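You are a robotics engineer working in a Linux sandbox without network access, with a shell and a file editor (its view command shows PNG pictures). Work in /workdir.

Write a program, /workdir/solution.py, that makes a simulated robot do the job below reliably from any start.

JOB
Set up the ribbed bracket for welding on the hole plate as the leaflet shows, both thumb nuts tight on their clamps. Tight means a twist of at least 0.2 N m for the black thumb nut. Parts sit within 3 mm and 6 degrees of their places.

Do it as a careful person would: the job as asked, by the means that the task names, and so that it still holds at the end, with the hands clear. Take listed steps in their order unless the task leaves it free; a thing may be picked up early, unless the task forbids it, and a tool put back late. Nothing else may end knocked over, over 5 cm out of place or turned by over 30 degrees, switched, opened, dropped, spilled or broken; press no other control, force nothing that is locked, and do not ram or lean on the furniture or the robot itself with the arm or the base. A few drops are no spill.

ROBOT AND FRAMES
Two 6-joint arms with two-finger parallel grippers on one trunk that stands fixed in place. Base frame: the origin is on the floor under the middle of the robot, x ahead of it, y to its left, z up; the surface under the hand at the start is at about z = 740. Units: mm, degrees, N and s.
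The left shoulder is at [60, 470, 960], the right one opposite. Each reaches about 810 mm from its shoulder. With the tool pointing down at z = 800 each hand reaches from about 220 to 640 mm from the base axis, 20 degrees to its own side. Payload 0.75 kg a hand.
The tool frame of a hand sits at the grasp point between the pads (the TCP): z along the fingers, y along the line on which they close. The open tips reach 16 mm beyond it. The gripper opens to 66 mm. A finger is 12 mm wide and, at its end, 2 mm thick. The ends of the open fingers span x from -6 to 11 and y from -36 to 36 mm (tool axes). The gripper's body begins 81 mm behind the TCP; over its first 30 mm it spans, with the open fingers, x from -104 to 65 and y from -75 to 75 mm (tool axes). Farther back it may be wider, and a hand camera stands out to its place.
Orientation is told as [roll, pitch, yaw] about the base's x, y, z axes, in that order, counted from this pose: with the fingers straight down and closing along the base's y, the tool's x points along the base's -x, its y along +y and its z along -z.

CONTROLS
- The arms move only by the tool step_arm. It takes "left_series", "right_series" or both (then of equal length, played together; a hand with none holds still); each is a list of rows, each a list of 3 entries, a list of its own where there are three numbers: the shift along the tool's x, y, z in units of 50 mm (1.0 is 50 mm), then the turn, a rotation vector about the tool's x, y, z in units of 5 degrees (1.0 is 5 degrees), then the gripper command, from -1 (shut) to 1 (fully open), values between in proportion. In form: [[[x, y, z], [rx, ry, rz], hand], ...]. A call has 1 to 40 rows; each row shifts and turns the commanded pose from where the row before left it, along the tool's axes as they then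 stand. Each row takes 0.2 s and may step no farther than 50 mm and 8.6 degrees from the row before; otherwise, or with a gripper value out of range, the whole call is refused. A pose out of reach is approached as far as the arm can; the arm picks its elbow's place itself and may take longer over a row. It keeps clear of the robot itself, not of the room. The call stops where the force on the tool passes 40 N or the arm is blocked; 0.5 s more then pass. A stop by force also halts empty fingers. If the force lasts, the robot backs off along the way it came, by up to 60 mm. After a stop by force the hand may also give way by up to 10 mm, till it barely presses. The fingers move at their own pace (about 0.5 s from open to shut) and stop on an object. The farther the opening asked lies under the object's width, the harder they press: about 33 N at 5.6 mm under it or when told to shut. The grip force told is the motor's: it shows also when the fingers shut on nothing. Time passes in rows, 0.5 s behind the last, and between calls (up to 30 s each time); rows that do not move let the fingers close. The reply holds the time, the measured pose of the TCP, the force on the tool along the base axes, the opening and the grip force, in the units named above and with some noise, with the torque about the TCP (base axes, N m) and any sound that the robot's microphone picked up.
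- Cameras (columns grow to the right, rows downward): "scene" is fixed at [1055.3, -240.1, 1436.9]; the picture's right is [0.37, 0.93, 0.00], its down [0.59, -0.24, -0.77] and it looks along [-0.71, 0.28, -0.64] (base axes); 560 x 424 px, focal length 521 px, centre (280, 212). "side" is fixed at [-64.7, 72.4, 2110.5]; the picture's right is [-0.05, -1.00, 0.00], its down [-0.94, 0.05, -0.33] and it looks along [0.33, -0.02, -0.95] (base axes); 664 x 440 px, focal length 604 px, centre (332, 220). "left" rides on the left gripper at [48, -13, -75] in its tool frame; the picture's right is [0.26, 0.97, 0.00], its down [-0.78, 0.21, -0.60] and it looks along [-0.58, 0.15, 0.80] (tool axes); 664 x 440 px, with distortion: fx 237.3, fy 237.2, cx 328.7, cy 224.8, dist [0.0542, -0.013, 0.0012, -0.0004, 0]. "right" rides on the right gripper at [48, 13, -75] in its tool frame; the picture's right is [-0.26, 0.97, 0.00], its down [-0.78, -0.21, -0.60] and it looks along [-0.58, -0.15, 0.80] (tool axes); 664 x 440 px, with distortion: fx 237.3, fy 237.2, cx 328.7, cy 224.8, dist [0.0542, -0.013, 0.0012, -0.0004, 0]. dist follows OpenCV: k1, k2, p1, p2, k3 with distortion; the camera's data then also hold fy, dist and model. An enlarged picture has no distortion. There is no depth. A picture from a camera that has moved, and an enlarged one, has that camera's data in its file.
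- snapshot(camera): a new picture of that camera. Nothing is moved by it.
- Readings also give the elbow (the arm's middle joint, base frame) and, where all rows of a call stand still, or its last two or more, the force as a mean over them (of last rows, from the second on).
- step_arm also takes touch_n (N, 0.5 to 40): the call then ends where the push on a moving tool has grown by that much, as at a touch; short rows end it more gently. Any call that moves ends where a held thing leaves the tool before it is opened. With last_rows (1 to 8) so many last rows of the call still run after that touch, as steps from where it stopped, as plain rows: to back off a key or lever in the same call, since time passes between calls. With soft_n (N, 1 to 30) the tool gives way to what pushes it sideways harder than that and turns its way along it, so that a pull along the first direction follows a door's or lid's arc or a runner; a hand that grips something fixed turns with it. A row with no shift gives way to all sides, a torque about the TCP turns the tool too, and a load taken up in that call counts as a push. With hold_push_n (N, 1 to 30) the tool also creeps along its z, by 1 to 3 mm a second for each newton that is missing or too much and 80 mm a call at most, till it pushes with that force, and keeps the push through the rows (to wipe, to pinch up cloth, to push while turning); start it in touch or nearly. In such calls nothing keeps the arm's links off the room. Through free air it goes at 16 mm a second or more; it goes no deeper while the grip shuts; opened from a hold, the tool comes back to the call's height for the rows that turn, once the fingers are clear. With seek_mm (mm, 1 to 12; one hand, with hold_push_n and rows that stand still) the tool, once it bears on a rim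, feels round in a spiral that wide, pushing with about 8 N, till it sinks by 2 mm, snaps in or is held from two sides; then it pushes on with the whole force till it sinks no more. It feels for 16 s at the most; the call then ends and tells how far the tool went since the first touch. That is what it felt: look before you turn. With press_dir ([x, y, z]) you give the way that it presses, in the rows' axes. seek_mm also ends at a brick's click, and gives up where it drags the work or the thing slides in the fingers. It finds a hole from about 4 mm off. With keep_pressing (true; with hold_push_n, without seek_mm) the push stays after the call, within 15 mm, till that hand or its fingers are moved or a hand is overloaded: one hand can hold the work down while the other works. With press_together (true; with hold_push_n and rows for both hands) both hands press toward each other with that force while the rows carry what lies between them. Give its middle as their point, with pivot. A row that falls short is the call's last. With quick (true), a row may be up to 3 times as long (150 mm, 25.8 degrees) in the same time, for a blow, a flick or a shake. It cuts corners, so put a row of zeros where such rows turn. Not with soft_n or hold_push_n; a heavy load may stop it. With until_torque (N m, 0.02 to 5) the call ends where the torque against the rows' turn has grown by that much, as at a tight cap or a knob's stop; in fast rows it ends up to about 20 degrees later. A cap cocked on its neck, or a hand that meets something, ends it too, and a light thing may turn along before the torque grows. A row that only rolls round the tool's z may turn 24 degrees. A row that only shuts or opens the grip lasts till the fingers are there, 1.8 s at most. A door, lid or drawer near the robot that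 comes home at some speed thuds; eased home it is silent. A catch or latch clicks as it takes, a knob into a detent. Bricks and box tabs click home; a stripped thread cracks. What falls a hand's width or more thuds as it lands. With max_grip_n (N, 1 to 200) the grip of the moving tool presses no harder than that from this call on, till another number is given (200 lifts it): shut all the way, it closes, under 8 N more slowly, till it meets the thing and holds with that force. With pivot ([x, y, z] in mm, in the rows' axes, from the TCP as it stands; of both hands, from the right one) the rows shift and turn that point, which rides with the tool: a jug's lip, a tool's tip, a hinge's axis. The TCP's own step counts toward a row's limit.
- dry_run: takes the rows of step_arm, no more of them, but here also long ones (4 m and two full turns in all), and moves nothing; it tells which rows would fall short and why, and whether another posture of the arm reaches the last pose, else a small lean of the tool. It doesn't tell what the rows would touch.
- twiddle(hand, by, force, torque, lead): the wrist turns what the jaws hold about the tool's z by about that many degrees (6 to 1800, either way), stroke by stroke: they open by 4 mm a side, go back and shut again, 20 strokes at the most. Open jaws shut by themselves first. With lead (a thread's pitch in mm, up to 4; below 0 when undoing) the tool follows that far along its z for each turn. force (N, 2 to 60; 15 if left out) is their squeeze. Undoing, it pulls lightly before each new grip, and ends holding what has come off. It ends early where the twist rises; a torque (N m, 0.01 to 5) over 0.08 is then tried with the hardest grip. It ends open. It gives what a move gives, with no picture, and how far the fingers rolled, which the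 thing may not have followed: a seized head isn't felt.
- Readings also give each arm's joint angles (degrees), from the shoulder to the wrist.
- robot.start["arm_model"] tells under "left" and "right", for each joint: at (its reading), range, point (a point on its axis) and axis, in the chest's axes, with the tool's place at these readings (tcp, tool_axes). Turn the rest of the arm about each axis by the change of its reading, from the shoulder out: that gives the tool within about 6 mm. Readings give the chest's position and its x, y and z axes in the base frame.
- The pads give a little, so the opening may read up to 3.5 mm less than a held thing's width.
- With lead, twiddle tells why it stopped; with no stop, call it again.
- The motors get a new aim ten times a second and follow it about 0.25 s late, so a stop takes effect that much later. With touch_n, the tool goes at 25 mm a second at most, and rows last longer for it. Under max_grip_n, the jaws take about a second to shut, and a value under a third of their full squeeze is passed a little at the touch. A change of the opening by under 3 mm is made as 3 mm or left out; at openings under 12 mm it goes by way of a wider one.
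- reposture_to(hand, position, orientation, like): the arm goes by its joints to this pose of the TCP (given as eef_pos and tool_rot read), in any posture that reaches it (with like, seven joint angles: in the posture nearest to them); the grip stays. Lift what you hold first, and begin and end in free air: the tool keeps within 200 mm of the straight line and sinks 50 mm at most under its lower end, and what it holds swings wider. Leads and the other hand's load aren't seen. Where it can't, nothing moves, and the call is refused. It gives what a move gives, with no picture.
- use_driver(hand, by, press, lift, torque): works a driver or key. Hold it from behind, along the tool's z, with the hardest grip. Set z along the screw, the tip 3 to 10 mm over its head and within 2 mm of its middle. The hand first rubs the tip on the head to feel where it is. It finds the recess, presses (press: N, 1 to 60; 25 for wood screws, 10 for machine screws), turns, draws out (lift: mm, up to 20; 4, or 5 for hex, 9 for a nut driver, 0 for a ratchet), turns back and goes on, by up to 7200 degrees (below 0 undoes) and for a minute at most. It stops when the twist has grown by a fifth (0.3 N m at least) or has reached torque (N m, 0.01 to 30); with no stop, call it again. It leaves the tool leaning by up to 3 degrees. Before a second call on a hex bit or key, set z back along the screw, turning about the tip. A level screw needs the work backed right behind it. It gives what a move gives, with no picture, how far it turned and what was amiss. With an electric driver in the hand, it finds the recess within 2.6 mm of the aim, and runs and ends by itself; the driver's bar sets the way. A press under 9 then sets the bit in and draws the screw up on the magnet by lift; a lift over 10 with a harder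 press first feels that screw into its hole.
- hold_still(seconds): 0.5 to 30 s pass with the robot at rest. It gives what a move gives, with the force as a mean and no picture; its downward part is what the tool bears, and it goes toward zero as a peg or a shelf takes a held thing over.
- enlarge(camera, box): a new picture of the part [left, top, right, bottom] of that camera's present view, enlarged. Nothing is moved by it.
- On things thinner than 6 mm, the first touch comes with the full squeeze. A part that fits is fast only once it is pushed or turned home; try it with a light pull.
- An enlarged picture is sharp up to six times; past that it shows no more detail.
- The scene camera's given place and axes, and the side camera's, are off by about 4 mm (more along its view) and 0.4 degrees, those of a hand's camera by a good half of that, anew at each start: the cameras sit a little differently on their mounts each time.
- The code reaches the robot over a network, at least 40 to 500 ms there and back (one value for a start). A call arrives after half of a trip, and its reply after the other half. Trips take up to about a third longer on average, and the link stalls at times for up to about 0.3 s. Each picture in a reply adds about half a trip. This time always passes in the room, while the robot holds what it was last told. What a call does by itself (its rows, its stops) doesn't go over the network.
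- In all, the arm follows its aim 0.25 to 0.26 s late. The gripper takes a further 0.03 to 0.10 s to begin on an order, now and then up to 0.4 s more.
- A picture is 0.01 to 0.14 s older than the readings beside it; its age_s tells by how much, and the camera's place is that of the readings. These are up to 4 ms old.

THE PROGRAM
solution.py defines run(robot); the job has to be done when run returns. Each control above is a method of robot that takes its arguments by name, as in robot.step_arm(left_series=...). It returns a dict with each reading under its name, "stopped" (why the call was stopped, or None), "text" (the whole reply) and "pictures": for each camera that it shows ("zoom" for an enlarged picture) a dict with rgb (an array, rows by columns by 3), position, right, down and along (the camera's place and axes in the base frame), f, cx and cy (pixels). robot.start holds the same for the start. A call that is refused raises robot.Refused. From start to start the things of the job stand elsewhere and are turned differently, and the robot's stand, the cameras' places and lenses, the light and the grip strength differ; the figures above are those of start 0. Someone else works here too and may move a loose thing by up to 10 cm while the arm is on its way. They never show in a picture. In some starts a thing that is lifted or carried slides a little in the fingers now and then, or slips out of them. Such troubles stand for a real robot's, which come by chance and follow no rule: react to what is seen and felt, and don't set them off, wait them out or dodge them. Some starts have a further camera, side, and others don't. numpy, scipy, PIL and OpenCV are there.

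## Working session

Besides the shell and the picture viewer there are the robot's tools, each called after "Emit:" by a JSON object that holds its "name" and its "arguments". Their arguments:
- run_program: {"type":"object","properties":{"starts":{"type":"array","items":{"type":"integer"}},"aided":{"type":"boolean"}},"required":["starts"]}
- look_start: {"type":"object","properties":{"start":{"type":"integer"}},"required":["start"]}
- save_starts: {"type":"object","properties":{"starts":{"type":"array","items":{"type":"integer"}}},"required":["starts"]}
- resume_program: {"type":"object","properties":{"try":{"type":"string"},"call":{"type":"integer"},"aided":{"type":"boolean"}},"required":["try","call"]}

Start 0 reads:
t: 0.0
left_eef_pos: [404.5, 372.6, 1036.9]
left_tool_rot: [0.3, 0.8, -0.1]
left_contact_force: [0.3, -0.6, -0.1]
left_torque: [-0.01, 0.03, 0.0]
left_gripper_width: 65.9
left_finger_force: 0.0
left_joint angles: [15.8, 0.5, 0.0, 93.9, 0.0, 86.5, 15.7]
left_elbow: [120.0, 453.0, 1260.0]
right_eef_pos: [351.2, -29.1, 1008.5]
right_tool_rot: [-0.8, 0.6, 0.4]
right_contact_force: [0.7, 0.5, 0.2]
right_torque: [-0.06, 0.05, 0.01]
right_gripper_width: 65.9
right_finger_force: 0.1
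right_joint angles: [56.6, 39.7, 0.0, 39.6, 0.1, 101.7, 56.2]
right_elbow: [190.9, -271.8, 1153.0]
chest position: [0.0, -0.1, 960.0]
chest axes: [[1.0, 0.0, 0.0], [0.0, 1.0, 0.0], [0.0, 0.0, 1.0]]
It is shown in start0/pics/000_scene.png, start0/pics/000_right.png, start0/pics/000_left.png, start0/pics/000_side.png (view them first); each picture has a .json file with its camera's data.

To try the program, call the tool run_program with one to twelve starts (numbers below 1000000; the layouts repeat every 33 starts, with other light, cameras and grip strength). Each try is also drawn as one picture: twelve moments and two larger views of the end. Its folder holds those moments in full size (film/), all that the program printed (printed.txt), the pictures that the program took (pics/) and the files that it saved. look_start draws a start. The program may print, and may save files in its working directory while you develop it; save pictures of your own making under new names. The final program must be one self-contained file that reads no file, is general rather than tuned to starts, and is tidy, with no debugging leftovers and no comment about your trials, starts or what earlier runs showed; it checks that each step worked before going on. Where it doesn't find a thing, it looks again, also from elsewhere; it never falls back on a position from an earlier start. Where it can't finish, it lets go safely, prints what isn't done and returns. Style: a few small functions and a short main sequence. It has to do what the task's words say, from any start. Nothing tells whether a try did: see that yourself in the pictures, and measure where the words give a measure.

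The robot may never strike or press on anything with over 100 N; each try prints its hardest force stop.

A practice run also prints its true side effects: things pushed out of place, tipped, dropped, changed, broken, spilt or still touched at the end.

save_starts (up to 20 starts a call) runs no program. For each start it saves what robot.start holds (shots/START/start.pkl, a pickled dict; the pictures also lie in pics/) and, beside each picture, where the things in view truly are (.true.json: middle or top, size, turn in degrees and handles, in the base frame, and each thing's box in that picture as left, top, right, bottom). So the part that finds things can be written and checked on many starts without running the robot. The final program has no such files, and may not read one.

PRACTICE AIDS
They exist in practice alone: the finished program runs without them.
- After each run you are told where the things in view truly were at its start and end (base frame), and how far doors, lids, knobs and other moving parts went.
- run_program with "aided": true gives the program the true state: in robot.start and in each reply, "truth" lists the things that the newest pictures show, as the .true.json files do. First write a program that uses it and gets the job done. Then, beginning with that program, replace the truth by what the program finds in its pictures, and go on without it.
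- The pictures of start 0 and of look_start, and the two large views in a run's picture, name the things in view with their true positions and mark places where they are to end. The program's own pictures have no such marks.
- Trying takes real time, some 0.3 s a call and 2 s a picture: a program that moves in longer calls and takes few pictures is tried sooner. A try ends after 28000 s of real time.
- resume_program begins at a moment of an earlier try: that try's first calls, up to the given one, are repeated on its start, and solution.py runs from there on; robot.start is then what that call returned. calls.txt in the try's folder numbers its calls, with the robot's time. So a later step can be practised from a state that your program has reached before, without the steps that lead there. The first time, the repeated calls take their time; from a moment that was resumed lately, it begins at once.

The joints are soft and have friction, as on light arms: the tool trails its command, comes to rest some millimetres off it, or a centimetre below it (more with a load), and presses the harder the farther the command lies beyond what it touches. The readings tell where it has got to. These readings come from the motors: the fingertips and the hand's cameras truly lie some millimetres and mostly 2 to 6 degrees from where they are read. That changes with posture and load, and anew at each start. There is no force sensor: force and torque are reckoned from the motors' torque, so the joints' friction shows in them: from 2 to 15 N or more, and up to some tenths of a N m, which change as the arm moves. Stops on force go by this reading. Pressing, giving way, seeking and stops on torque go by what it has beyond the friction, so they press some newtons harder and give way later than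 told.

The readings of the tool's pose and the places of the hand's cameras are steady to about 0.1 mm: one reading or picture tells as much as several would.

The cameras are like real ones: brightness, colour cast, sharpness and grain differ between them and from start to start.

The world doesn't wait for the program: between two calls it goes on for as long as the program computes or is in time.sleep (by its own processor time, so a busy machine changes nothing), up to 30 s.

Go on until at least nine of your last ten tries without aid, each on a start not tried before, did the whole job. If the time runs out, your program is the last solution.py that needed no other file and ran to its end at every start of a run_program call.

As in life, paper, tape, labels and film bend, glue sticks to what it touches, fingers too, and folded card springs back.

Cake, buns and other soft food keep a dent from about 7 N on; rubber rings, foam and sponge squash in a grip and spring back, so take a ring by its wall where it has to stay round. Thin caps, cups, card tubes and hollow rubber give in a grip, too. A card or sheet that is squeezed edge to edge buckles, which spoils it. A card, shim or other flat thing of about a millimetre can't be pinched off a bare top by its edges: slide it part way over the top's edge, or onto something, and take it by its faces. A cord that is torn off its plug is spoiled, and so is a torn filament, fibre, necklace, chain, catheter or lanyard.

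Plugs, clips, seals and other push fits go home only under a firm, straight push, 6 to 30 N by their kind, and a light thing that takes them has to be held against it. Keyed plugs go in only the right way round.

```bash
cd /workdir; ls -laR . | head -50; for f in start0/pics/*.json; do echo $f; cat $f; echo; done; nproc; free -g; python3 -c "import cv2, scipy, numpy; print(cv2.__version__, scipy.__version__, numpy.__version__)"; pip list 2>/dev/null
```

```text
.:
total 16
drwxr-xr-x  4 agent agent 4096 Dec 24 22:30 .
drwxr-xr-x 22 root  root  4096 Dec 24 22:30 ..
drwxr-xr-x  2 agent agent 4096 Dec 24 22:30 pics
drwxr-xr-x  3 agent agent 4096 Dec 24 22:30 start0

./pics:
total 8
drwxr-xr-x 2 agent agent 4096 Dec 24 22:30 .
drwxr-xr-x 4 agent agent 4096 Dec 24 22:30 ..

./start0:
total 12
drwxr-xr-x 3 agent agent 4096 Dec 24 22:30 .
drwxr-xr-x 4 agent agent 4096 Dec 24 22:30 ..
drwxr-xr-x 2 agent agent 4096 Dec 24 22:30 pics

./start0/pics:
total 1616
drwxr-xr-x 2 agent agent   4096 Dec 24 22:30 .
drwxr-xr-x 3 agent agent   4096 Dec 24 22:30 ..
-rw-r--r-- 1 agent agent    271 Jan  1  1970 000_left.json
-rw-r--r-- 1 agent agent 396476 Jan  1  1970 000_left.png
-rw-r--r-- 1 agent agent    273 Jan  1  1970 000_right.json
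-rw-r--r-- 1 agent agent 359658 Jan  1  1970 000_right.png
-rw-r--r-- 1 agent agent    196 Jan  1  1970 000_scene.json
-rw-r--r-- 1 agent agent 387833 Jan  1  1970 000_scene.png
-rw-r--r-- 1 agent agent    196 Jan  1  1970 000_side.json
-rw-r--r-- 1 agent agent 482785 Jan  1  1970 000_side.png
start0/pics/000_left.json
{"position": [357.3, 358.7, 1112.3], "right": [-0.2547, 0.967, 0.0072], "down": [0.7846, 0.2024, 0.586], "along": [0.5652, 0.155, -0.8103], "f": 237.3, "cx": 328.7, "cy": 224.8, "fy": 237.2, "dist": [0.0542, -0.013, 0.0012, -0.0004, 0], "model": "radial", "age_s": 0.054}
start0/pics/000_right.json
{"position": [303.8, -15.4, 1083.6], "right": [0.25, 0.9681, -0.0177], "down": [0.7832, -0.1914, 0.5916], "along": [0.5694, -0.1617, -0.806], "f": 237.3, "cx": 328.7, "cy": 224.8, "fy": 237.2, "dist": [0.0542, -0.013, 0.0012, -0.0004, 0], "model": "radial", "age_s": 0.023}
start0/pics/000_scene.json
{"position": [1055.3, -240.1, 1436.9], "right": [0.3695, 0.9292, 0.0], "down": [0.5938, -0.2361, -0.7692], "along": [-0.7148, 0.2842, -0.639], "f": 520.8, "cx": 280.0, "cy": 212.0, "age_s": 0.101}
start0/pics/000_side.json
{"position": [-64.7, 72.4, 2110.5], "right": [-0.0502, -0.9987, 0.0], "down": [-0.9439, 0.0475, -0.3268], "along": [0.3264, -0.0164, -0.9451], "f": 604.4, "cx": 332.0, "cy": 220.0, "age_s": 0.065}
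2
               total        used        free      shared  buff/cache   available
Mem:               3           0           3           0           0           3
Swap:              0           0           0
4.12.0 1.16.1 2.3.5
```

View /workdir/start0/pics/000_scene.png

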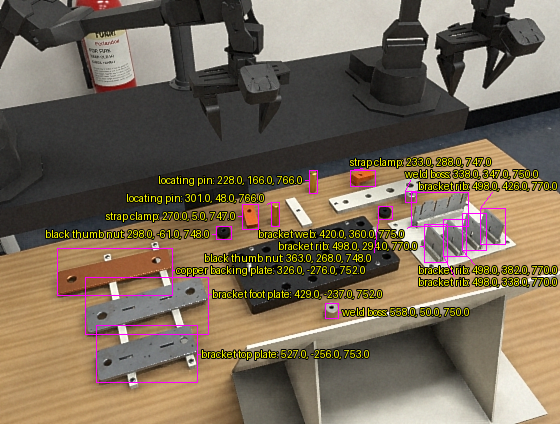

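View /workdir/start0/pics/000_right.png

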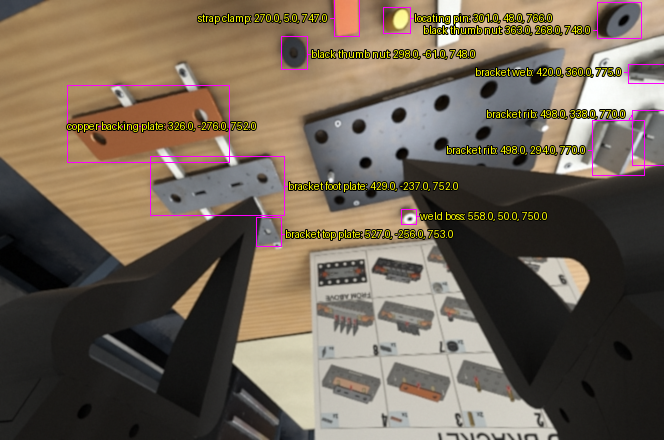

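View /workdir/start0/pics/000_left.png

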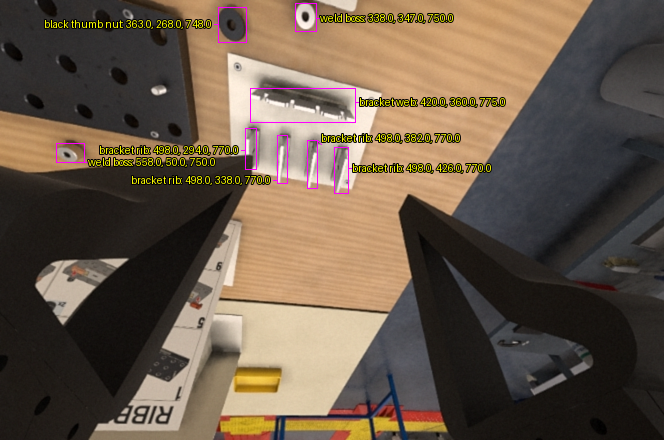

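View /workdir/start0/pics/000_side.png

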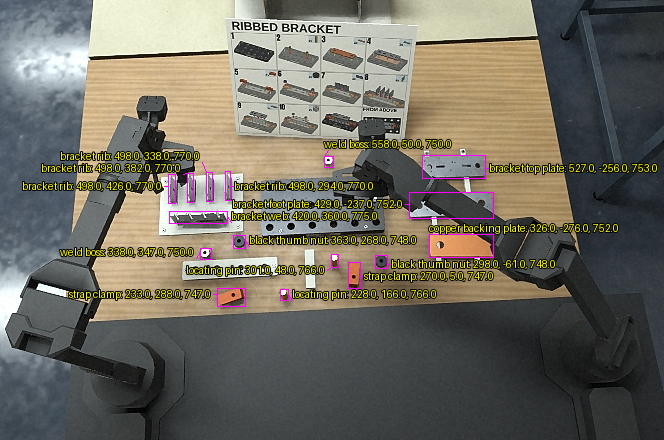

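Emit:
{"name": "save_starts", "arguments": {"starts": [0,1,2,3,4,5,6,7,8,9,10,11,12,13,14,15,16,17,18,19]}}

```text
shots/0: start.pkl, pics/000_scene.true.json, pics/000_right.true.json, pics/000_left.true.json, pics/000_side.true.json
shots/1: start.pkl, pics/000_scene.true.json, pics/000_right.true.json, pics/000_left.true.json, pics/000_side.true.json
shots/2: start.pkl, pics/000_scene.true.json, pics/000_right.true.json, pics/000_left.true.json, pics/000_side.true.json
shots/3: start.pkl, pics/000_scene.true.json, pics/000_right.true.json, pics/000_left.true.json, pics/000_side.true.json
shots/4: start.pkl, pics/000_scene.true.json, pics/000_right.true.json, pics/000_left.true.json, pics/000_side.true.json
shots/5: start.pkl, pics/000_scene.true.json, pics/000_right.true.json, pics/000_left.true.json, pics/000_side.true.json
shots/6: start.pkl, pics/000_scene.true.json, pics/000_right.true.json, pics/000_left.true.json, pics/000_side.true.json
shots/7: start.pkl, pics/000_scene.true.json, pics/000_right.true.json, pics/000_left.true.json, pics/000_side.true.json
shots/8: start.pkl, pics/000_scene.true.json, pics/000_right.true.json, pics/000_left.true.json, pics/000_side.true.json
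shots/9: start.pkl, pics/000_scene.true.json, pics/000_right.true.json, pics/000_left.true.json, pics/000_side.true.json
shots/10: start.pkl, pics/000_scene.true.json, pics/000_right.true.json, pics/000_left.true.json, pics/000_side.true.json
shots/11: start.pkl, pics/000_scene.true.json, pics/000_right.true.json, pics/000_left.true.json, pics/000_side.true.json
shots/12: start.pkl, pics/000_scene.true.json, pics/000_right.true.json, pics/000_left.true.json, pics/000_side.true.json
shots/13: start.pkl, pics/000_scene.true.json, pics/000_right.true.json, pics/000_left.true.json, pics/000_side.true.json
shots/14: start.pkl, pics/000_scene.true.json, pics/000_right.true.json, pics/000_left.true.json, pics/000_side.true.json
shots/15: start.pkl, pics/000_scene.true.json, pics/000_right.true.json, pics/000_left.true.json, pics/000_side.true.json
shots/16: start.pkl, pics/000_scene.true.json, pics/000_right.true.json, pics/000_left.true.json, pics/000_side.true.json
shots/17: start.pkl, pics/000_scene.true.json, pics/000_right.true.json, pics/000_left.true.json, pics/000_side.true.json
shots/18: start.pkl, pics/000_scene.true.json, pics/000_right.true.json, pics/000_left.true.json, pics/000_side.true.json
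shots/19: start.pkl, pics/000_scene.true.json, pics/000_right.true.json, pics/000_left.true.json, pics/000_side.true.json
```

```bash
cd /workdir; cat > solution.py <<'E'
import numpy as np
def run(robot):
    s=robot.start
    print({k:v for k,v in s.items() if k not in('pictures',)})
    print(dir(robot))
    r=robot.enlarge(camera='side',box=[220,10,425,145])
    print(r['text'])
    for b in ([225,30,325,97],[315,30,415,97],[225,68,325,135],[315,68,415,135]):
        r=robot.enlarge(camera='side',box=b)
    r=robot.enlarge(camera='side',box=[150,150,330,310])
    r=robot.enlarge(camera='side',box=[320,150,500,310])
    r=robot.enlarge(camera='scene',box=[220,160,400,320])
    r=robot.enlarge(camera='scene',box=[380,160,530,290])
    r=robot.enlarge(camera='scene',box=[40,230,230,400])
    r=robot.enlarge(camera='right',box=[300,240,560,440])
    print({k:(v if k!='rgb' else v.shape) for k,v in r['pictures']['zoom'].items()})
E
```

```text
(no output)
```

Emit:
{"name": "run_program", "arguments": {"starts": [0], "aided": true}}

```text
start 0: the program ran to its end; ended at 4 s after 11 calls; force stops 0; side effects: none; picture: runs/002_start0/film.png
truly, at the start (base frame, mm): copper backing plate middle [326.0, -276.0, 752.0], turned -93.0 degrees; bracket foot plate middle [429.0, -237.0, 752.0], turned -91.0 degrees; bracket top plate middle [527.0, -256.0, 753.0], turned -91.0 degrees; bracket web middle [420.0, 360.0, 775.0], turned -90.0 degrees; bracket rib middle [498.0, 426.0, 770.0], turned 0.0 degrees; bracket rib middle [498.0, 382.0, 770.0], turned 0.0 degrees; bracket rib middle [498.0, 338.0, 770.0], turned 0.0 degrees; bracket rib middle [498.0, 294.0, 770.0], turned 0.0 degrees; locating pin middle [228.0, 166.0, 766.0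], turned -54.0 degrees; weld boss middle [338.0, 347.0, 750.0], turned -36.0 degrees; strap clamp middle [233.0, 288.0, 747.0], turned -76.0 degrees; locating pin middle [301.0, 48.0, 766.0], turned 130.0 degrees; weld boss middle [558.0, 50.0, 750.0], turned 126.0 degrees; strap clamp middle [270.0, 5.0, 747.0], turned 172.0 degrees; black thumb nut middle [363.0, 268.0, 748.0], turned -171.0 degrees; black thumb nut middle [298.0, -61.0, 748.0], turned -66.0 degrees
truly, at the end (base frame, mm): copper backing plate middle [326.0, -276.0, 752.0], turned -93.0 degrees; bracket foot plate middle [429.0, -237.0, 752.0], turned -91.0 degrees; bracket top plate middle [527.0, -256.0, 753.0], turned -91.0 degrees; bracket web middle [420.0, 360.0, 775.0], turned -90.0 degrees; bracket rib middle [498.0, 426.0, 770.0], turned 0.0 degrees; bracket rib middle [498.0, 382.0, 770.0], turned 0.0 degrees; bracket rib middle [498.0, 338.0, 770.0], turned 0.0 degrees; bracket rib middle [498.0, 294.0, 770.0], turned 0.0 degrees; locating pin middle [228.0, 166.0, 766.0], turned -54.0 degrees; weld boss middle [338.0, 347.0, 750.0], turned -36.0 degrees; strap clamp middle [233.0, 288.0, 747.0], turned -76.0 degrees; locating pin middle [301.0, 48.0, 766.0], turned 130.0 degrees; weld boss middle [558.0, 50.0, 750.0], turned 126.0 degrees; strap clamp middle [270.0, 5.0, 747.0], turned 172.0 degrees; black thumb nut middle [363.0, 268.0, 748.0], turned -171.0 degrees; black thumb nut middle [298.0, -61.0, 748.0], turned -66.0 degrees
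, 763.0]}, {'name': 'black thumb nut', 'centre': [363.0, 268.0, 748.0], 'size': [27.0, 27.0, 16.0], 'yaw': -171.0, 'tilt': 0, 'foot_top_z': [740.0, 756.0]}, {'name': 'black thumb nut', 'centre': [298.0, -61.0, 748.0], 'size': [27.0, 27.0, 16.0], 'yaw': -66.0, 'tilt': 0, 'foot_top_z': [740.0, 756.0]}], 'arm_model': {'left': {'at': [15.82, 0.46, 0.0, 93.92, -0.03, 86.54, 15.73], 'range': [[-175.0, 175.0], [-104.0, 70.0], [0.0, 0.0], [2.0, 178.0], [-175.0, 175.0], [-105.0, 126.0], [-175.0, 175.0]], 'point': [[60.0, 470.0, -48.0], [60.0, 470.0, 0.0], [60.0, 470.0, 0.0], [119.6, 453.1, 299.5], [311.5, 398.7, 284.3], [407.4, 371.6, 276.6], [405.8, 372.1, 171.9]], 'axis': [[0.0, 0.0, -1.0], [0.2727, 0.9621, 0.0], [0.0, 0.0, 0.0], [0.2727, 0.9621, 0.0], [-0.9593, 0.2719, 0.0763], [0.2727, 0.9621, 0.0006], [0.0152, -0.0049, 0.9999]], 'slides': [False, False, False, False, False, False, False], 'tcp': [404.4, 372.5, 76.9], 'tool_axes': [[-0.9999, 0.0009, 0.0144], [0.001, 1.0, 0.0049], [-0.0144, 0.0049, -0.9999]]}, 'right': {'at': [56.55, 39.68, 0.0, 39.63, 0.07, 101.75, 56.15], 'range': [[-175.0, 175.0], [-104.0, 70.0], [0.0, 0.0], [2.0, 178.0], [-175.0, 175.0], [-105.0, 126.0], [-175.0, 175.0]], 'point': [[60.0, -470.0, -48.1], [60.0, -470.0, 0.0], [60.0, -470.0, 0.0], [190.8, -271.9, 192.8], [299.2, -107.9, 229.9], [353.3, -25.9, 248.5], [352.1, -27.5, 143.7]], 'axis': [[0.0, 0.0, 1.0], [-0.8344, 0.5511, 0.0], [0.0, 0.0, 0.0], [-0.8344, 0.5511, 0.0], [0.5416, 0.8199, 0.1854], [-0.8345, 0.551, 0.0012], [-0.0113, -0.0148, -0.9998]], 'slides': [False, False, False, False, False, False, False], 'tcp': [351.1, -28.9, 48.7], 'tool_axes': [[-0.9999, -0.0064, 0.0106], [-0.0065, 0.9999, -0.0147], [-0.0105, -0.0148, -0.9998]]}}}
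['Refused', '__class__', '__delattr__', '__dict__', '__dir__', '__doc__', '__eq__', '__firstlineno__', '__format__', '__ge__', '__getattr__', '__getattribute__', '__getstate__', '__gt__', '__hash__', '__init__', '__init_subclass__', '__le__', '__lt__', '__module__', '__ne__', '__new__', '__reduce__', '__reduce_ex__', '__repr__', '__setattr__', '__sizeof__', '__static_attributes__', '__str__', '__subclasshook__', '__weakref__', '_answer', '_n', 'start']
3.24 times; it has an f, cx and cy of its own
{'position': array([ 303.9,  -15.3, 1081.3]), 'right': array([ 0.2498,  0.9681, -0.0197]), 'down': array([ 0.7833, -0.19  ,  0.5918]), 'along': array([ 0.5692, -0.1633, -0.8058]), 'f': 541.4, 'cx': 110.1, 'cy': -33.0, 'age_s': 0.024, 'rgb': (441, 664, 3)}
```

```bash
cd /workdir; ls -R runs | head -60; cat runs/002_start0/calls.txt; head -c 5000 runs/002_start0/printed.txt; echo; cat shots/0/pics/000_side.true.json
```

```text
runs:
002_start0

runs/002_start0:
calls.txt
film
film.png
pics
printed.txt
solution.py

runs/002_start0/film:
00_0s.png
01_0s.png
02_0s.png
03_0s.png
04_0s.png
05_0s.png
06_4s.png
07_4s.png
08_4s.png
09_4s.png
10_4s.png
11_4s.png

runs/002_start0/pics:
000_left.json
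000_left.png
000_right.json
000_right.png
000_scene.json
000_scene.png
000_side.json
000_side.png
001_zoom.json
001_zoom.png
002_zoom.json
002_zoom.png
003_zoom.json
003_zoom.png
004_zoom.json
004_zoom.png
005_zoom.json
005_zoom.png
006_zoom.json
006_zoom.png
007_zoom.json
007_zoom.png
008_zoom.json
008_zoom.png
009_zoom.json
009_zoom.png
010_zoom.json
010_zoom.png
011_zoom.json
011_zoom.png
1 0.2 s enlarge
2 0.6 s enlarge
3 0.9 s enlarge
4 1.3 s enlarge
5 1.7 s enlarge
6 2.1 s enlarge
7 2.5 s enlarge
8 2.9 s enlarge
9 3.3 s enlarge
10 3.7 s enlarge
11 4.0 s enlarge
{'stopped': None, 'text': 't: 0.0\nleft_eef_pos: [404.5, 372.6, 1036.9]\nleft_tool_rot: [0.3, 0.8, -0.1]\nleft_contact_force: [0.3, -0.6, -0.1]\nleft_torque: [-0.01, 0.03, 0.0]\nleft_gripper_width: 65.9\nleft_finger_force: 0.0\nleft_joint angles: [15.8, 0.5, 0.0, 93.9, 0.0, 86.5, 15.7]\nleft_elbow: [120.0, 453.0, 1260.0]\nright_eef_pos: [351.2, -29.1, 1008.5]\nright_tool_rot: [-0.8, 0.6, 0.4]\nright_contact_force: [0.7, 0.5, 0.2]\nright_torque: [-0.06, 0.05, 0.01]\nright_gripper_width: 65.9\nright_finger_force: 0.1\nright_joint angles: [56.6, 39.7, 0.0, 39.6, 0.1, 101.7, 56.2]\nright_elbow: [190.9, -271.8, 1153.0]\nchest position: [0.0, -0.1, 960.0]\nchest axes: [[1.0, 0.0, 0.0], [0.0, 1.0, 0.0], [0.0, 0.0, 1.0]]', 't': 0.0, 'left_eef_pos': [404.5, 372.6, 1036.9], 'left_tool_rot': [0.3, 0.8, -0.1], 'left_contact_force': [0.3, -0.6, -0.1], 'left_torque': [-0.01, 0.03, 0.0], 'left_gripper_width': 65.9, 'left_finger_force': 0.0, 'left_joint angles': [15.8, 0.5, 0.0, 93.9, 0.0, 86.5, 15.7], 'left_elbow': [120.0, 453.0, 1260.0], 'right_eef_pos': [351.2, -29.1, 1008.5], 'right_tool_rot': [-0.8, 0.6, 0.4], 'right_contact_force': [0.7, 0.5, 0.2], 'right_torque': [-0.06, 0.05, 0.01], 'right_gripper_width': 65.9, 'right_finger_force':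 0.1, 'right_joint angles': [56.6, 39.7, 0.0, 39.6, 0.1, 101.7, 56.2], 'right_elbow': [190.9, -271.8, 1153.0], 'chest position': [0.0, -0.1, 960.0], 'chest axes': [[1.0, 0.0, 0.0], [0.0, 1.0, 0.0], [0.0, 0.0, 1.0]], 'truth': [{'name': 'copper backing plate', 'centre': [326.0, -276.0, 752.0], 'size': [200.0, 56.0, 4.0], 'yaw': -93.0, 'tilt': 0, 'foot_top_z': [750.0, 754.0]}, {'name': 'bracket foot plate', 'centre': [429.0, -237.0, 752.0], 'size': [200.0, 56.0, 5.0], 'yaw': -91.0, 'tilt': 0, 'foot_top_z': [750.0, 755.0]}, {'name': 'bracket top plate', 'centre': [527.0, -256.0, 753.0], 'size': [150.0, 56.0, 6.0], 'yaw': -91.0, 'tilt': 0, 'foot_top_z': [750.0, 756.0]}, {'name': 'bracket web', 'centre': [420.0, 360.0, 775.0], 'size': [124.0, 4.0, 59.0], 'yaw': -90.0, 'tilt': 0, 'foot_top_z': [745.0, 804.0]}, {'name': 'bracket rib', 'centre': [498.0, 426.0, 770.0], 'size': [54.0, 4.0, 50.0], 'yaw': 0.0, 'tilt': 0, 'foot_top_z': [745.0, 795.0]}, {'name': 'bracket rib', 'centre': [498.0, 382.0, 770.0], 'size': [54.0, 4.0, 50.0], 'yaw': 0.0, 'tilt': 0, 'foot_top_z': [745.0, 795.0]}, {'name': 'bracket rib', 'centre': [498.0, 338.0, 770.0], 'size': [54.0, 4.0, 50.0], 'yaw': 0.0, 'tilt': 0, 'foot_top_z': [745.0, 795.0]}, {'name': 'bracket rib', 'centre': [498.0, 294.0, 770.0], 'size': [54.0, 4.0, 50.0], 'yaw': 0.0, 'tilt': 0, 'foot_top_z': [745.0, 795.0]}, {'name': 'locating pin', 'centre': [228.0, 166.0, 766.0], 'size': [16.0, 16.0, 52.0], 'yaw': -54.0, 'tilt': 0, 'foot_top_z': [740.0, 792.0]}, {'name': 'weld boss', 'centre': [338.0, 347.0, 750.0], 'size': [22.0, 22.0, 20.0], 'yaw': -36.0, 'tilt': 0, 'foot_top_z': [740.0, 760.0]}, {'name': 'strap clamp', 'centre': [233.0, 288.0, 747.0], 'size': [55.0, 24.0, 21.0], 'yaw': -76.0, 'tilt': 11, 'foot_top_z': [731.0, 763.0]}, {'name': 'locating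 pin', 'centre': [301.0, 48.0, 766.0], 'size': [16.0, 16.0, 52.0], 'yaw': 130.0, 'tilt': 0, 'foot_top_z': [740.0, 792.0]}, {'name': 'weld boss', 'centre': [558.0, 50.0, 750.0], 'size': [22.0, 22.0, 20.0], 'yaw': 126.0, 'tilt': 0, 'foot_top_z': [740.0, 760.0]}, {'name': 'strap clamp', 'centre': [270.0, 5.0, 747.0], 'size': [55.0, 24.0, 21.0], 'yaw': 172.0, 'tilt': 11, 'foot_top_z': [731.0, 763.0]}, {'name': 'black thumb nut', 'centre': [363.0, 268.0, 748.0], 'size': [27.0, 27.0, 16.0], 'yaw': -171.0, 'tilt': 0, 'foot_top_z': [740.0, 756.0]}, {'name': 'black thumb nut', 'centre': [298.0, -61.0, 748.0], 'size': [27.0, 27.0, 16.0], 'yaw': -66.0, 'tilt': 0, 'foot_top_z': [740.0, 756.0]}], 'arm_model': {'left': {'at': [15.82, 0.46, 0.0, 93.92, -0.03, 86.54, 15.73], 'range': [[-175.0, 175.0], [-104.0, 70.0], [0.0, 0.0], [2.0, 178.0], [-175.0, 175.0], [-105.0, 126.0], [-175.0, 175.0]], 'point': [[60.0, 470.0, -48.0], [60.0, 470.0, 0.0], [60.0, 470.0, 0.0], [119.6, 453.1, 299.5], [311.5, 398.7, 284.3], [407.4, 371.6, 276.6], [405.8, 372.1, 171.9]], 'axis': [[0.0, 0.0, -1.0], [0.2727, 0.9621, 0.0], [0.0, 0.0, 0.0], [0.2727, 0.9621, 0.0], [-0.9593, 0.2719, 0.0763], [0.2727, 0.9621, 0.0006], [0.0152, -0.0049, 0.9999]], 'slides': [False, False, False, False, False, False, False], 'tcp': [404.4, 372.5, 76.9], 'tool_axes': [[-0.9999, 0.0009, 0.0144], [0.001, 1.0, 0.0049], [-0.0144, 0.0049, -0.9999]]}, 'right': {'at': [56.55, 39.68, 0.0, 39.63, 0.07, 101.75, 56.15], 'range': [[-175.0, 175.0], [-104.0, 70.0], [0.0, 0.0], [2.0, 178.0], [-175.0, 175.0], [-105.0, 126.0], [-175.0, 175.0]], 'point': [[60.0, -470.0, -48.1], [60.0, -470.0, 0.0], [60.0, -470.0, 0.0], [190.8, -271.9, 192.8], [299.2, -107.9, 229.9], [353.3, -25.9, 248.5], [352.1, -27.5, 143.7]], 'axis': [[0.0, 0.0, 1.0], [-0.8344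, 0.5511, 0.0], [0.0, 0.0, 0.0], [-0.8344, 0.5511, 0.0], [0.5416, 0.8199, 0.1854], [-0.8345, 0.551, 0.0012], [-0.0113, -0.0148, -0.9998]], 'slides':
{"time_s": 0.0, "things": [{"name": "copper backing plate", "centre": [326.0, -276.0, 752.0], "size": [200.0, 56.0, 4.0], "yaw": -93.0, "tilt": 0, "foot_top_z": [750.0, 754.0], "box": [429, 234, 493, 257]}, {"name": "bracket foot plate", "centre": [429.0, -237.0, 752.0], "size": [200.0, 56.0, 5.0], "yaw": -91.0, "tilt": 0, "foot_top_z": [750.0, 755.0], "box": [409, 192, 493, 218]}, {"name": "bracket top plate", "centre": [527.0, -256.0, 753.0], "size": [150.0, 56.0, 6.0], "yaw": -91.0, "tilt": 0, "foot_top_z": [750.0, 756.0], "box": [422, 155, 485, 178]}, {"name": "bracket web", "centre": [420.0, 360.0, 775.0], "size": [124.0, 4.0, 59.0], "yaw": -90.0, "tilt": 0, "foot_top_z": [745.0, 804.0], "box": [169, 211, 227, 223]}, {"name": "bracket rib", "centre": [498.0, 426.0, 770.0], "size": [54.0, 4.0, 50.0], "yaw": 0.0, "tilt": 0, "foot_top_z": [745.0, 795.0], "box": [168, 174, 175, 203]}, {"name": "bracket rib", "centre": [498.0, 382.0, 770.0], "size": [54.0, 4.0, 50.0], "yaw": 0.0, "tilt": 0, "foot_top_z": [745.0, 795.0], "box": [187, 173, 193, 202]}, {"name": "bracket rib", "centre": [498.0, 338.0, 770.0], "size": [54.0, 4.0, 50.0], "yaw": 0.0, "tilt": 0, "foot_top_z": [745.0, 795.0], "box": [206, 172, 212, 201]}, {"name": "bracket rib", "centre": [498.0, 294.0, 770.0], "size": [54.0, 4.0, 50.0], "yaw": 0.0, "tilt": 0, "foot_top_z": [745.0, 795.0], "box": [225, 171, 230, 200]}, {"name": "locating pin", "centre": [228.0, 166.0, 766.0], "size": [16.0, 16.0, 52.0], "yaw": -54.0, "tilt": 0, "foot_top_z": [740.0, 792.0], "box": [280, 289, 288, 300]}, {"name": "weld boss", "centre": [338.0, 347.0, 750.0], "size": [22.0, 22.0, 20.0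], "yaw": -36.0, "tilt": 0, "foot_top_z": [740.0, 760.0], "box": [200, 248, 211, 259]}, {"name": "strap clamp", "centre": [233.0, 288.0, 747.0], "size": [55.0, 24.0, 21.0], "yaw": -76.0, "tilt": 11, "foot_top_z": [731.0, 763.0], "box": [217, 288, 245, 306]}, {"name": "locating pin", "centre": [301.0, 48.0, 766.0], "size": [16.0, 16.0, 52.0], "yaw": 130.0, "tilt": 0, "foot_top_z": [740.0, 792.0], "box": [331, 254, 338, 267]}, {"name": "weld boss", "centre": [558.0, 50.0, 750.0], "size": [22.0, 22.0, 20.0], "yaw": 126.0, "tilt": 0, "foot_top_z": [740.0, 760.0], "box": [324, 156, 333, 167]}, {"name": "strap clamp", "centre": [270.0, 5.0, 747.0], "size": [55.0, 24.0, 21.0], "yaw": 172.0, "tilt": 11, "foot_top_z": [731.0, 763.0], "box": [348, 262, 360, 288]}, {"name": "black thumb nut", "centre": [363.0, 268.0, 748.0], "size": [27.0, 27.0, 16.0], "yaw": -171.0, "tilt": 0, "foot_top_z": [740.0, 756.0], "box": [233, 235, 245, 248]}, {"name": "black thumb nut", "centre": [298.0, -61.0, 748.0], "size": [27.0, 27.0, 16.0], "yaw": -66.0, "tilt": 0, "foot_top_z": [740.0, 756.0], "box": [375, 255, 387, 268]}]}
```

View /workdir/runs/002_start0/pics/001_zoom.png

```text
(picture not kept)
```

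View /workdir/runs/002_start0/pics/002_zoom.png

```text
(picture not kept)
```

View /workdir/runs/002_start0/pics/003_zoom.png

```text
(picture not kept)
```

View /workdir/runs/002_start0/pics/004_zoom.png

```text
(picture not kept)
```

View /workdir/runs/002_start0/pics/005_zoom.png

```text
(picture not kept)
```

View /workdir/runs/002_start0/film.png

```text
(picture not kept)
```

View /workdir/runs/002_start0/pics/006_zoom.png

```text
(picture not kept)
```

View /workdir/runs/002_start0/pics/008_zoom.png

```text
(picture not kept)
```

View /workdir/runs/002_start0/pics/009_zoom.png

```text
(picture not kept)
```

View /workdir/runs/002_start0/pics/010_zoom.png

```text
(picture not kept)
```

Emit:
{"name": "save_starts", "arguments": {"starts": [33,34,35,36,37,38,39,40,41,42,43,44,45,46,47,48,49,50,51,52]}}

```text
shots/33: start.pkl, pics/000_scene.true.json, pics/000_right.true.json, pics/000_left.true.json, pics/000_side.true.json
shots/34: start.pkl, pics/000_scene.true.json, pics/000_right.true.json, pics/000_left.true.json, pics/000_side.true.json
shots/35: start.pkl, pics/000_scene.true.json, pics/000_right.true.json, pics/000_left.true.json, pics/000_side.true.json
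shots/36: start.pkl, pics/000_scene.true.json, pics/000_right.true.json, pics/000_left.true.json, pics/000_side.true.json
shots/37: start.pkl, pics/000_scene.true.json, pics/000_right.true.json, pics/000_left.true.json, pics/000_side.true.json
shots/38: start.pkl, pics/000_scene.true.json, pics/000_right.true.json, pics/000_left.true.json, pics/000_side.true.json
shots/39: start.pkl, pics/000_scene.true.json, pics/000_right.true.json, pics/000_left.true.json, pics/000_side.true.json
shots/40: start.pkl, pics/000_scene.true.json, pics/000_right.true.json, pics/000_left.true.json, pics/000_side.true.json
shots/41: start.pkl, pics/000_scene.true.json, pics/000_right.true.json, pics/000_left.true.json, pics/000_side.true.json
shots/42: start.pkl, pics/000_scene.true.json, pics/000_right.true.json, pics/000_left.true.json, pics/000_side.true.json
shots/43: start.pkl, pics/000_scene.true.json, pics/000_right.true.json, pics/000_left.true.json, pics/000_side.true.json
shots/44: start.pkl, pics/000_scene.true.json, pics/000_right.true.json, pics/000_left.true.json, pics/000_side.true.json
shots/45: start.pkl, pics/000_scene.true.json, pics/000_right.true.json, pics/000_left.true.json, pics/000_side.true.json
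shots/46: start.pkl, pics/000_scene.true.json, pics/000_right.true.json, pics/000_left.true.json, pics/000_side.true.json
shots/47: start.pkl, pics/000_scene.true.json, pics/000_right.true.json, pics/000_left.true.json, pics/000_side.true.json
shots/48: start.pkl, pics/000_scene.true.json, pics/000_right.true.json, pics/000_left.true.json, pics/000_side.true.json
shots/49: start.pkl, pics/000_scene.true.json, pics/000_right.true.json, pics/000_left.true.json, pics/000_side.true.json
shots/50: start.pkl, pics/000_scene.true.json, pics/000_right.true.json, pics/000_left.true.json, pics/000_side.true.json
shots/51: start.pkl, pics/000_scene.true.json, pics/000_right.true.json, pics/000_left.true.json, pics/000_side.true.json
shots/52: start.pkl, pics/000_scene.true.json, pics/000_right.true.json, pics/000_left.true.json, pics/000_side.true.json
```

```bash
cd /workdir; mkdir -p tmp; cat > tmp/mont.py <<'E'
import pickle, numpy as np, cv2
ims=[]
for s in range(20):
    d=pickle.load(open(f'shots/{s}/start.pkl','rb'))
    print(s, list(d['pictures']), d['left_eef_pos'], d['right_eef_pos'], d['chest position'], np.round(d['pictures']['scene']['position']), np.round(d['pictures']['scene']['f']), d['pictures']['scene']['rgb'].shape, d['pictures']['left']['f'], d['pictures']['left']['rgb'].shape)
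    im=d['pictures']['scene']['rgb'][:,:,::-1].copy()
    im=cv2.resize(im,(560,424))
    cv2.putText(im,str(s),(5,25),0,1,(0,255,255),2)
    ims.append(im)
for k in range(0,20,9):
    a=ims[k:k+9]
    while len(a)<9:a.append(a[0]*0)
    cv2.imwrite(f'tmp/m{k}.png',np.vstack([np.hstack(a[i:i+3]) for i in (0,3,6)]))
E
python3 tmp/mont.py
```

```text
0 ['scene', 'right', 'left', 'side'] [404.5, 372.6, 1036.9] [351.2, -29.1, 1008.5] [0.0, -0.1, 960.0] [1055. -240. 1437.] 521.0 (424, 560, 3) 237.3 (440, 664, 3)
1 ['scene', 'right', 'left', 'side'] [360.5, 211.1, 1052.1] [262.7, -119.8, 1092.8] [0.2, -0.1, 960.1] [  246. -1289.  1564.] 582.0 (424, 560, 3) 237.3 (440, 664, 3)
2 ['scene', 'right', 'left', 'side'] [369.6, 193.9, 992.9] [331.9, -118.3, 1024.1] [0.1, 0.0, 960.0] [ 311. -816. 1479.] 443.0 (424, 560, 3) 237.3 (440, 664, 3)
3 ['scene', 'right', 'left', 'side'] [302.8, 183.6, 1085.1] [343.1, -76.1, 990.2] [0.2, 0.1, 960.1] [ 882. -367. 1672.] 463.0 (424, 560, 3) 237.3 (440, 664, 3)
4 ['scene', 'right', 'left', 'side'] [327.6, 131.2, 1058.3] [317.3, -155.6, 1075.3] [0.1, -0.0, 959.9] [ 961. -477. 1560.] 446.0 (424, 560, 3) 237.3 (440, 664, 3)
5 ['scene', 'right', 'left', 'side'] [301.1, 186.1, 1099.3] [349.4, -42.8, 969.0] [-0.1, -0.1, 960.0] [  35. 1076. 1665.] 582.0 (424, 560, 3) 237.3 (440, 664, 3)
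6 ['scene', 'right', 'left', 'side'] [354.0, 265.2, 1041.6] [346.8, -59.9, 969.3] [-0.1, 0.0, 960.1] [ 693. -661. 1422.] 446.0 (424, 560, 3) 237.3 (440, 664, 3)
7 ['scene', 'right', 'left', 'side'] [361.9, 311.5, 1020.2] [288.4, 4.8, 1033.2] [-0.1, 0.0, 959.9] [ 817.  651. 1505.] 470.0 (424, 560, 3) 237.3 (440, 664, 3)
8 ['scene', 'right', 'left', 'side'] [328.9, 323.6, 1021.8] [288.3, 3.4, 1039.0] [0.1, 0.1, 960.1] [ 212.  797. 1979.] 582.0 (424, 560, 3) 237.3 (440, 664, 3)
9 ['scene', 'right', 'left', 'side'] [290.3, 347.7, 1090.5] [352.3, 12.9, 968.4] [-0.1, -0.0, 959.8] [ 268.  827. 1429.] 545.0 (424, 560, 3) 237.3 (440, 664, 3)
10 ['scene', 'right', 'left', 'side'] [344.9, 236.9, 1096.7] [345.7, -68.5, 1005.5] [-0.1, -0.0, 960.2] [ 246.  654. 1513.] 448.0 (424, 560, 3) 237.3 (440, 664, 3)
11 ['scene', 'right', 'left', 'side'] [361.3, 208.7, 1028.9] [341.0, -88.0, 1009.3] [-0.1, -0.1, 960.0] [ 288. -977. 1734.] 582.0 (424, 560, 3) 237.3 (440, 664, 3)
12 ['scene', 'right', 'left', 'side'] [303.6, 181.6, 1077.7] [339.4, -93.8, 970.2] [0.1, 0.1, 960.0] [ 259.  773. 1437.] 473.0 (424, 560, 3) 237.3 (440, 664, 3)
13 ['scene', 'right', 'left', 'side'] [391.7, 410.5, 1086.8] [349.2, -45.6, 969.0] [-0.1, 0.0, 960.1] [ 205.  872. 1428.] 462.0 (424, 560, 3) 237.3 (440, 664, 3)
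14 ['scene', 'right', 'left', 'side'] [288.7, 751.2, 1034.1] [329.9, -125.1, 1054.7] [-0.0, -0.1, 960.0] [ 246.  818. 1740.] 556.0 (424, 560, 3) 237.3 (440, 664, 3)
15 ['scene', 'right', 'left', 'side'] [320.2, 148.0, 1025.1] [276.4, -82.1, 1067.1] [-0.1, 0.2, 960.1] [ 893. -251. 1630.] 495.0 (424, 560, 3) 237.3 (440, 664, 3)
16 ['scene', 'right', 'left', 'side'] [307.7, 173.9, 1069.3] [341.2, -87.8, 1029.1] [0.0, 0.1, 960.0] [ 296. -733. 1460.] 440.0 (424, 560, 3) 237.3 (440, 664, 3)
17 ['scene', 'right', 'left', 'side'] [344.6, 236.0, 1066.0] [285.8, -38.7, 1052.6] [0.0, -0.2, 960.2] [ 218. -644. 1525.] 435.0 (424, 560, 3) 237.3 (440, 664, 3)
18 ['scene', 'right', 'left', 'side'] [329.9, 256.6, 1081.6] [279.2, -70.6, 1054.0] [0.1, 0.1, 959.9] [ 181. -676. 1582.] 452.0 (424, 560, 3) 237.3 (440, 664, 3)
19 ['scene', 'right', 'left', 'side'] [328.4, 128.9, 1028.8] [326.8, -132.9, 1025.8] [-0.1, 0.1, 960.1] [   64. -1134.  1603.] 582.0 (424, 560, 3) 237.3 (440, 664, 3)
```

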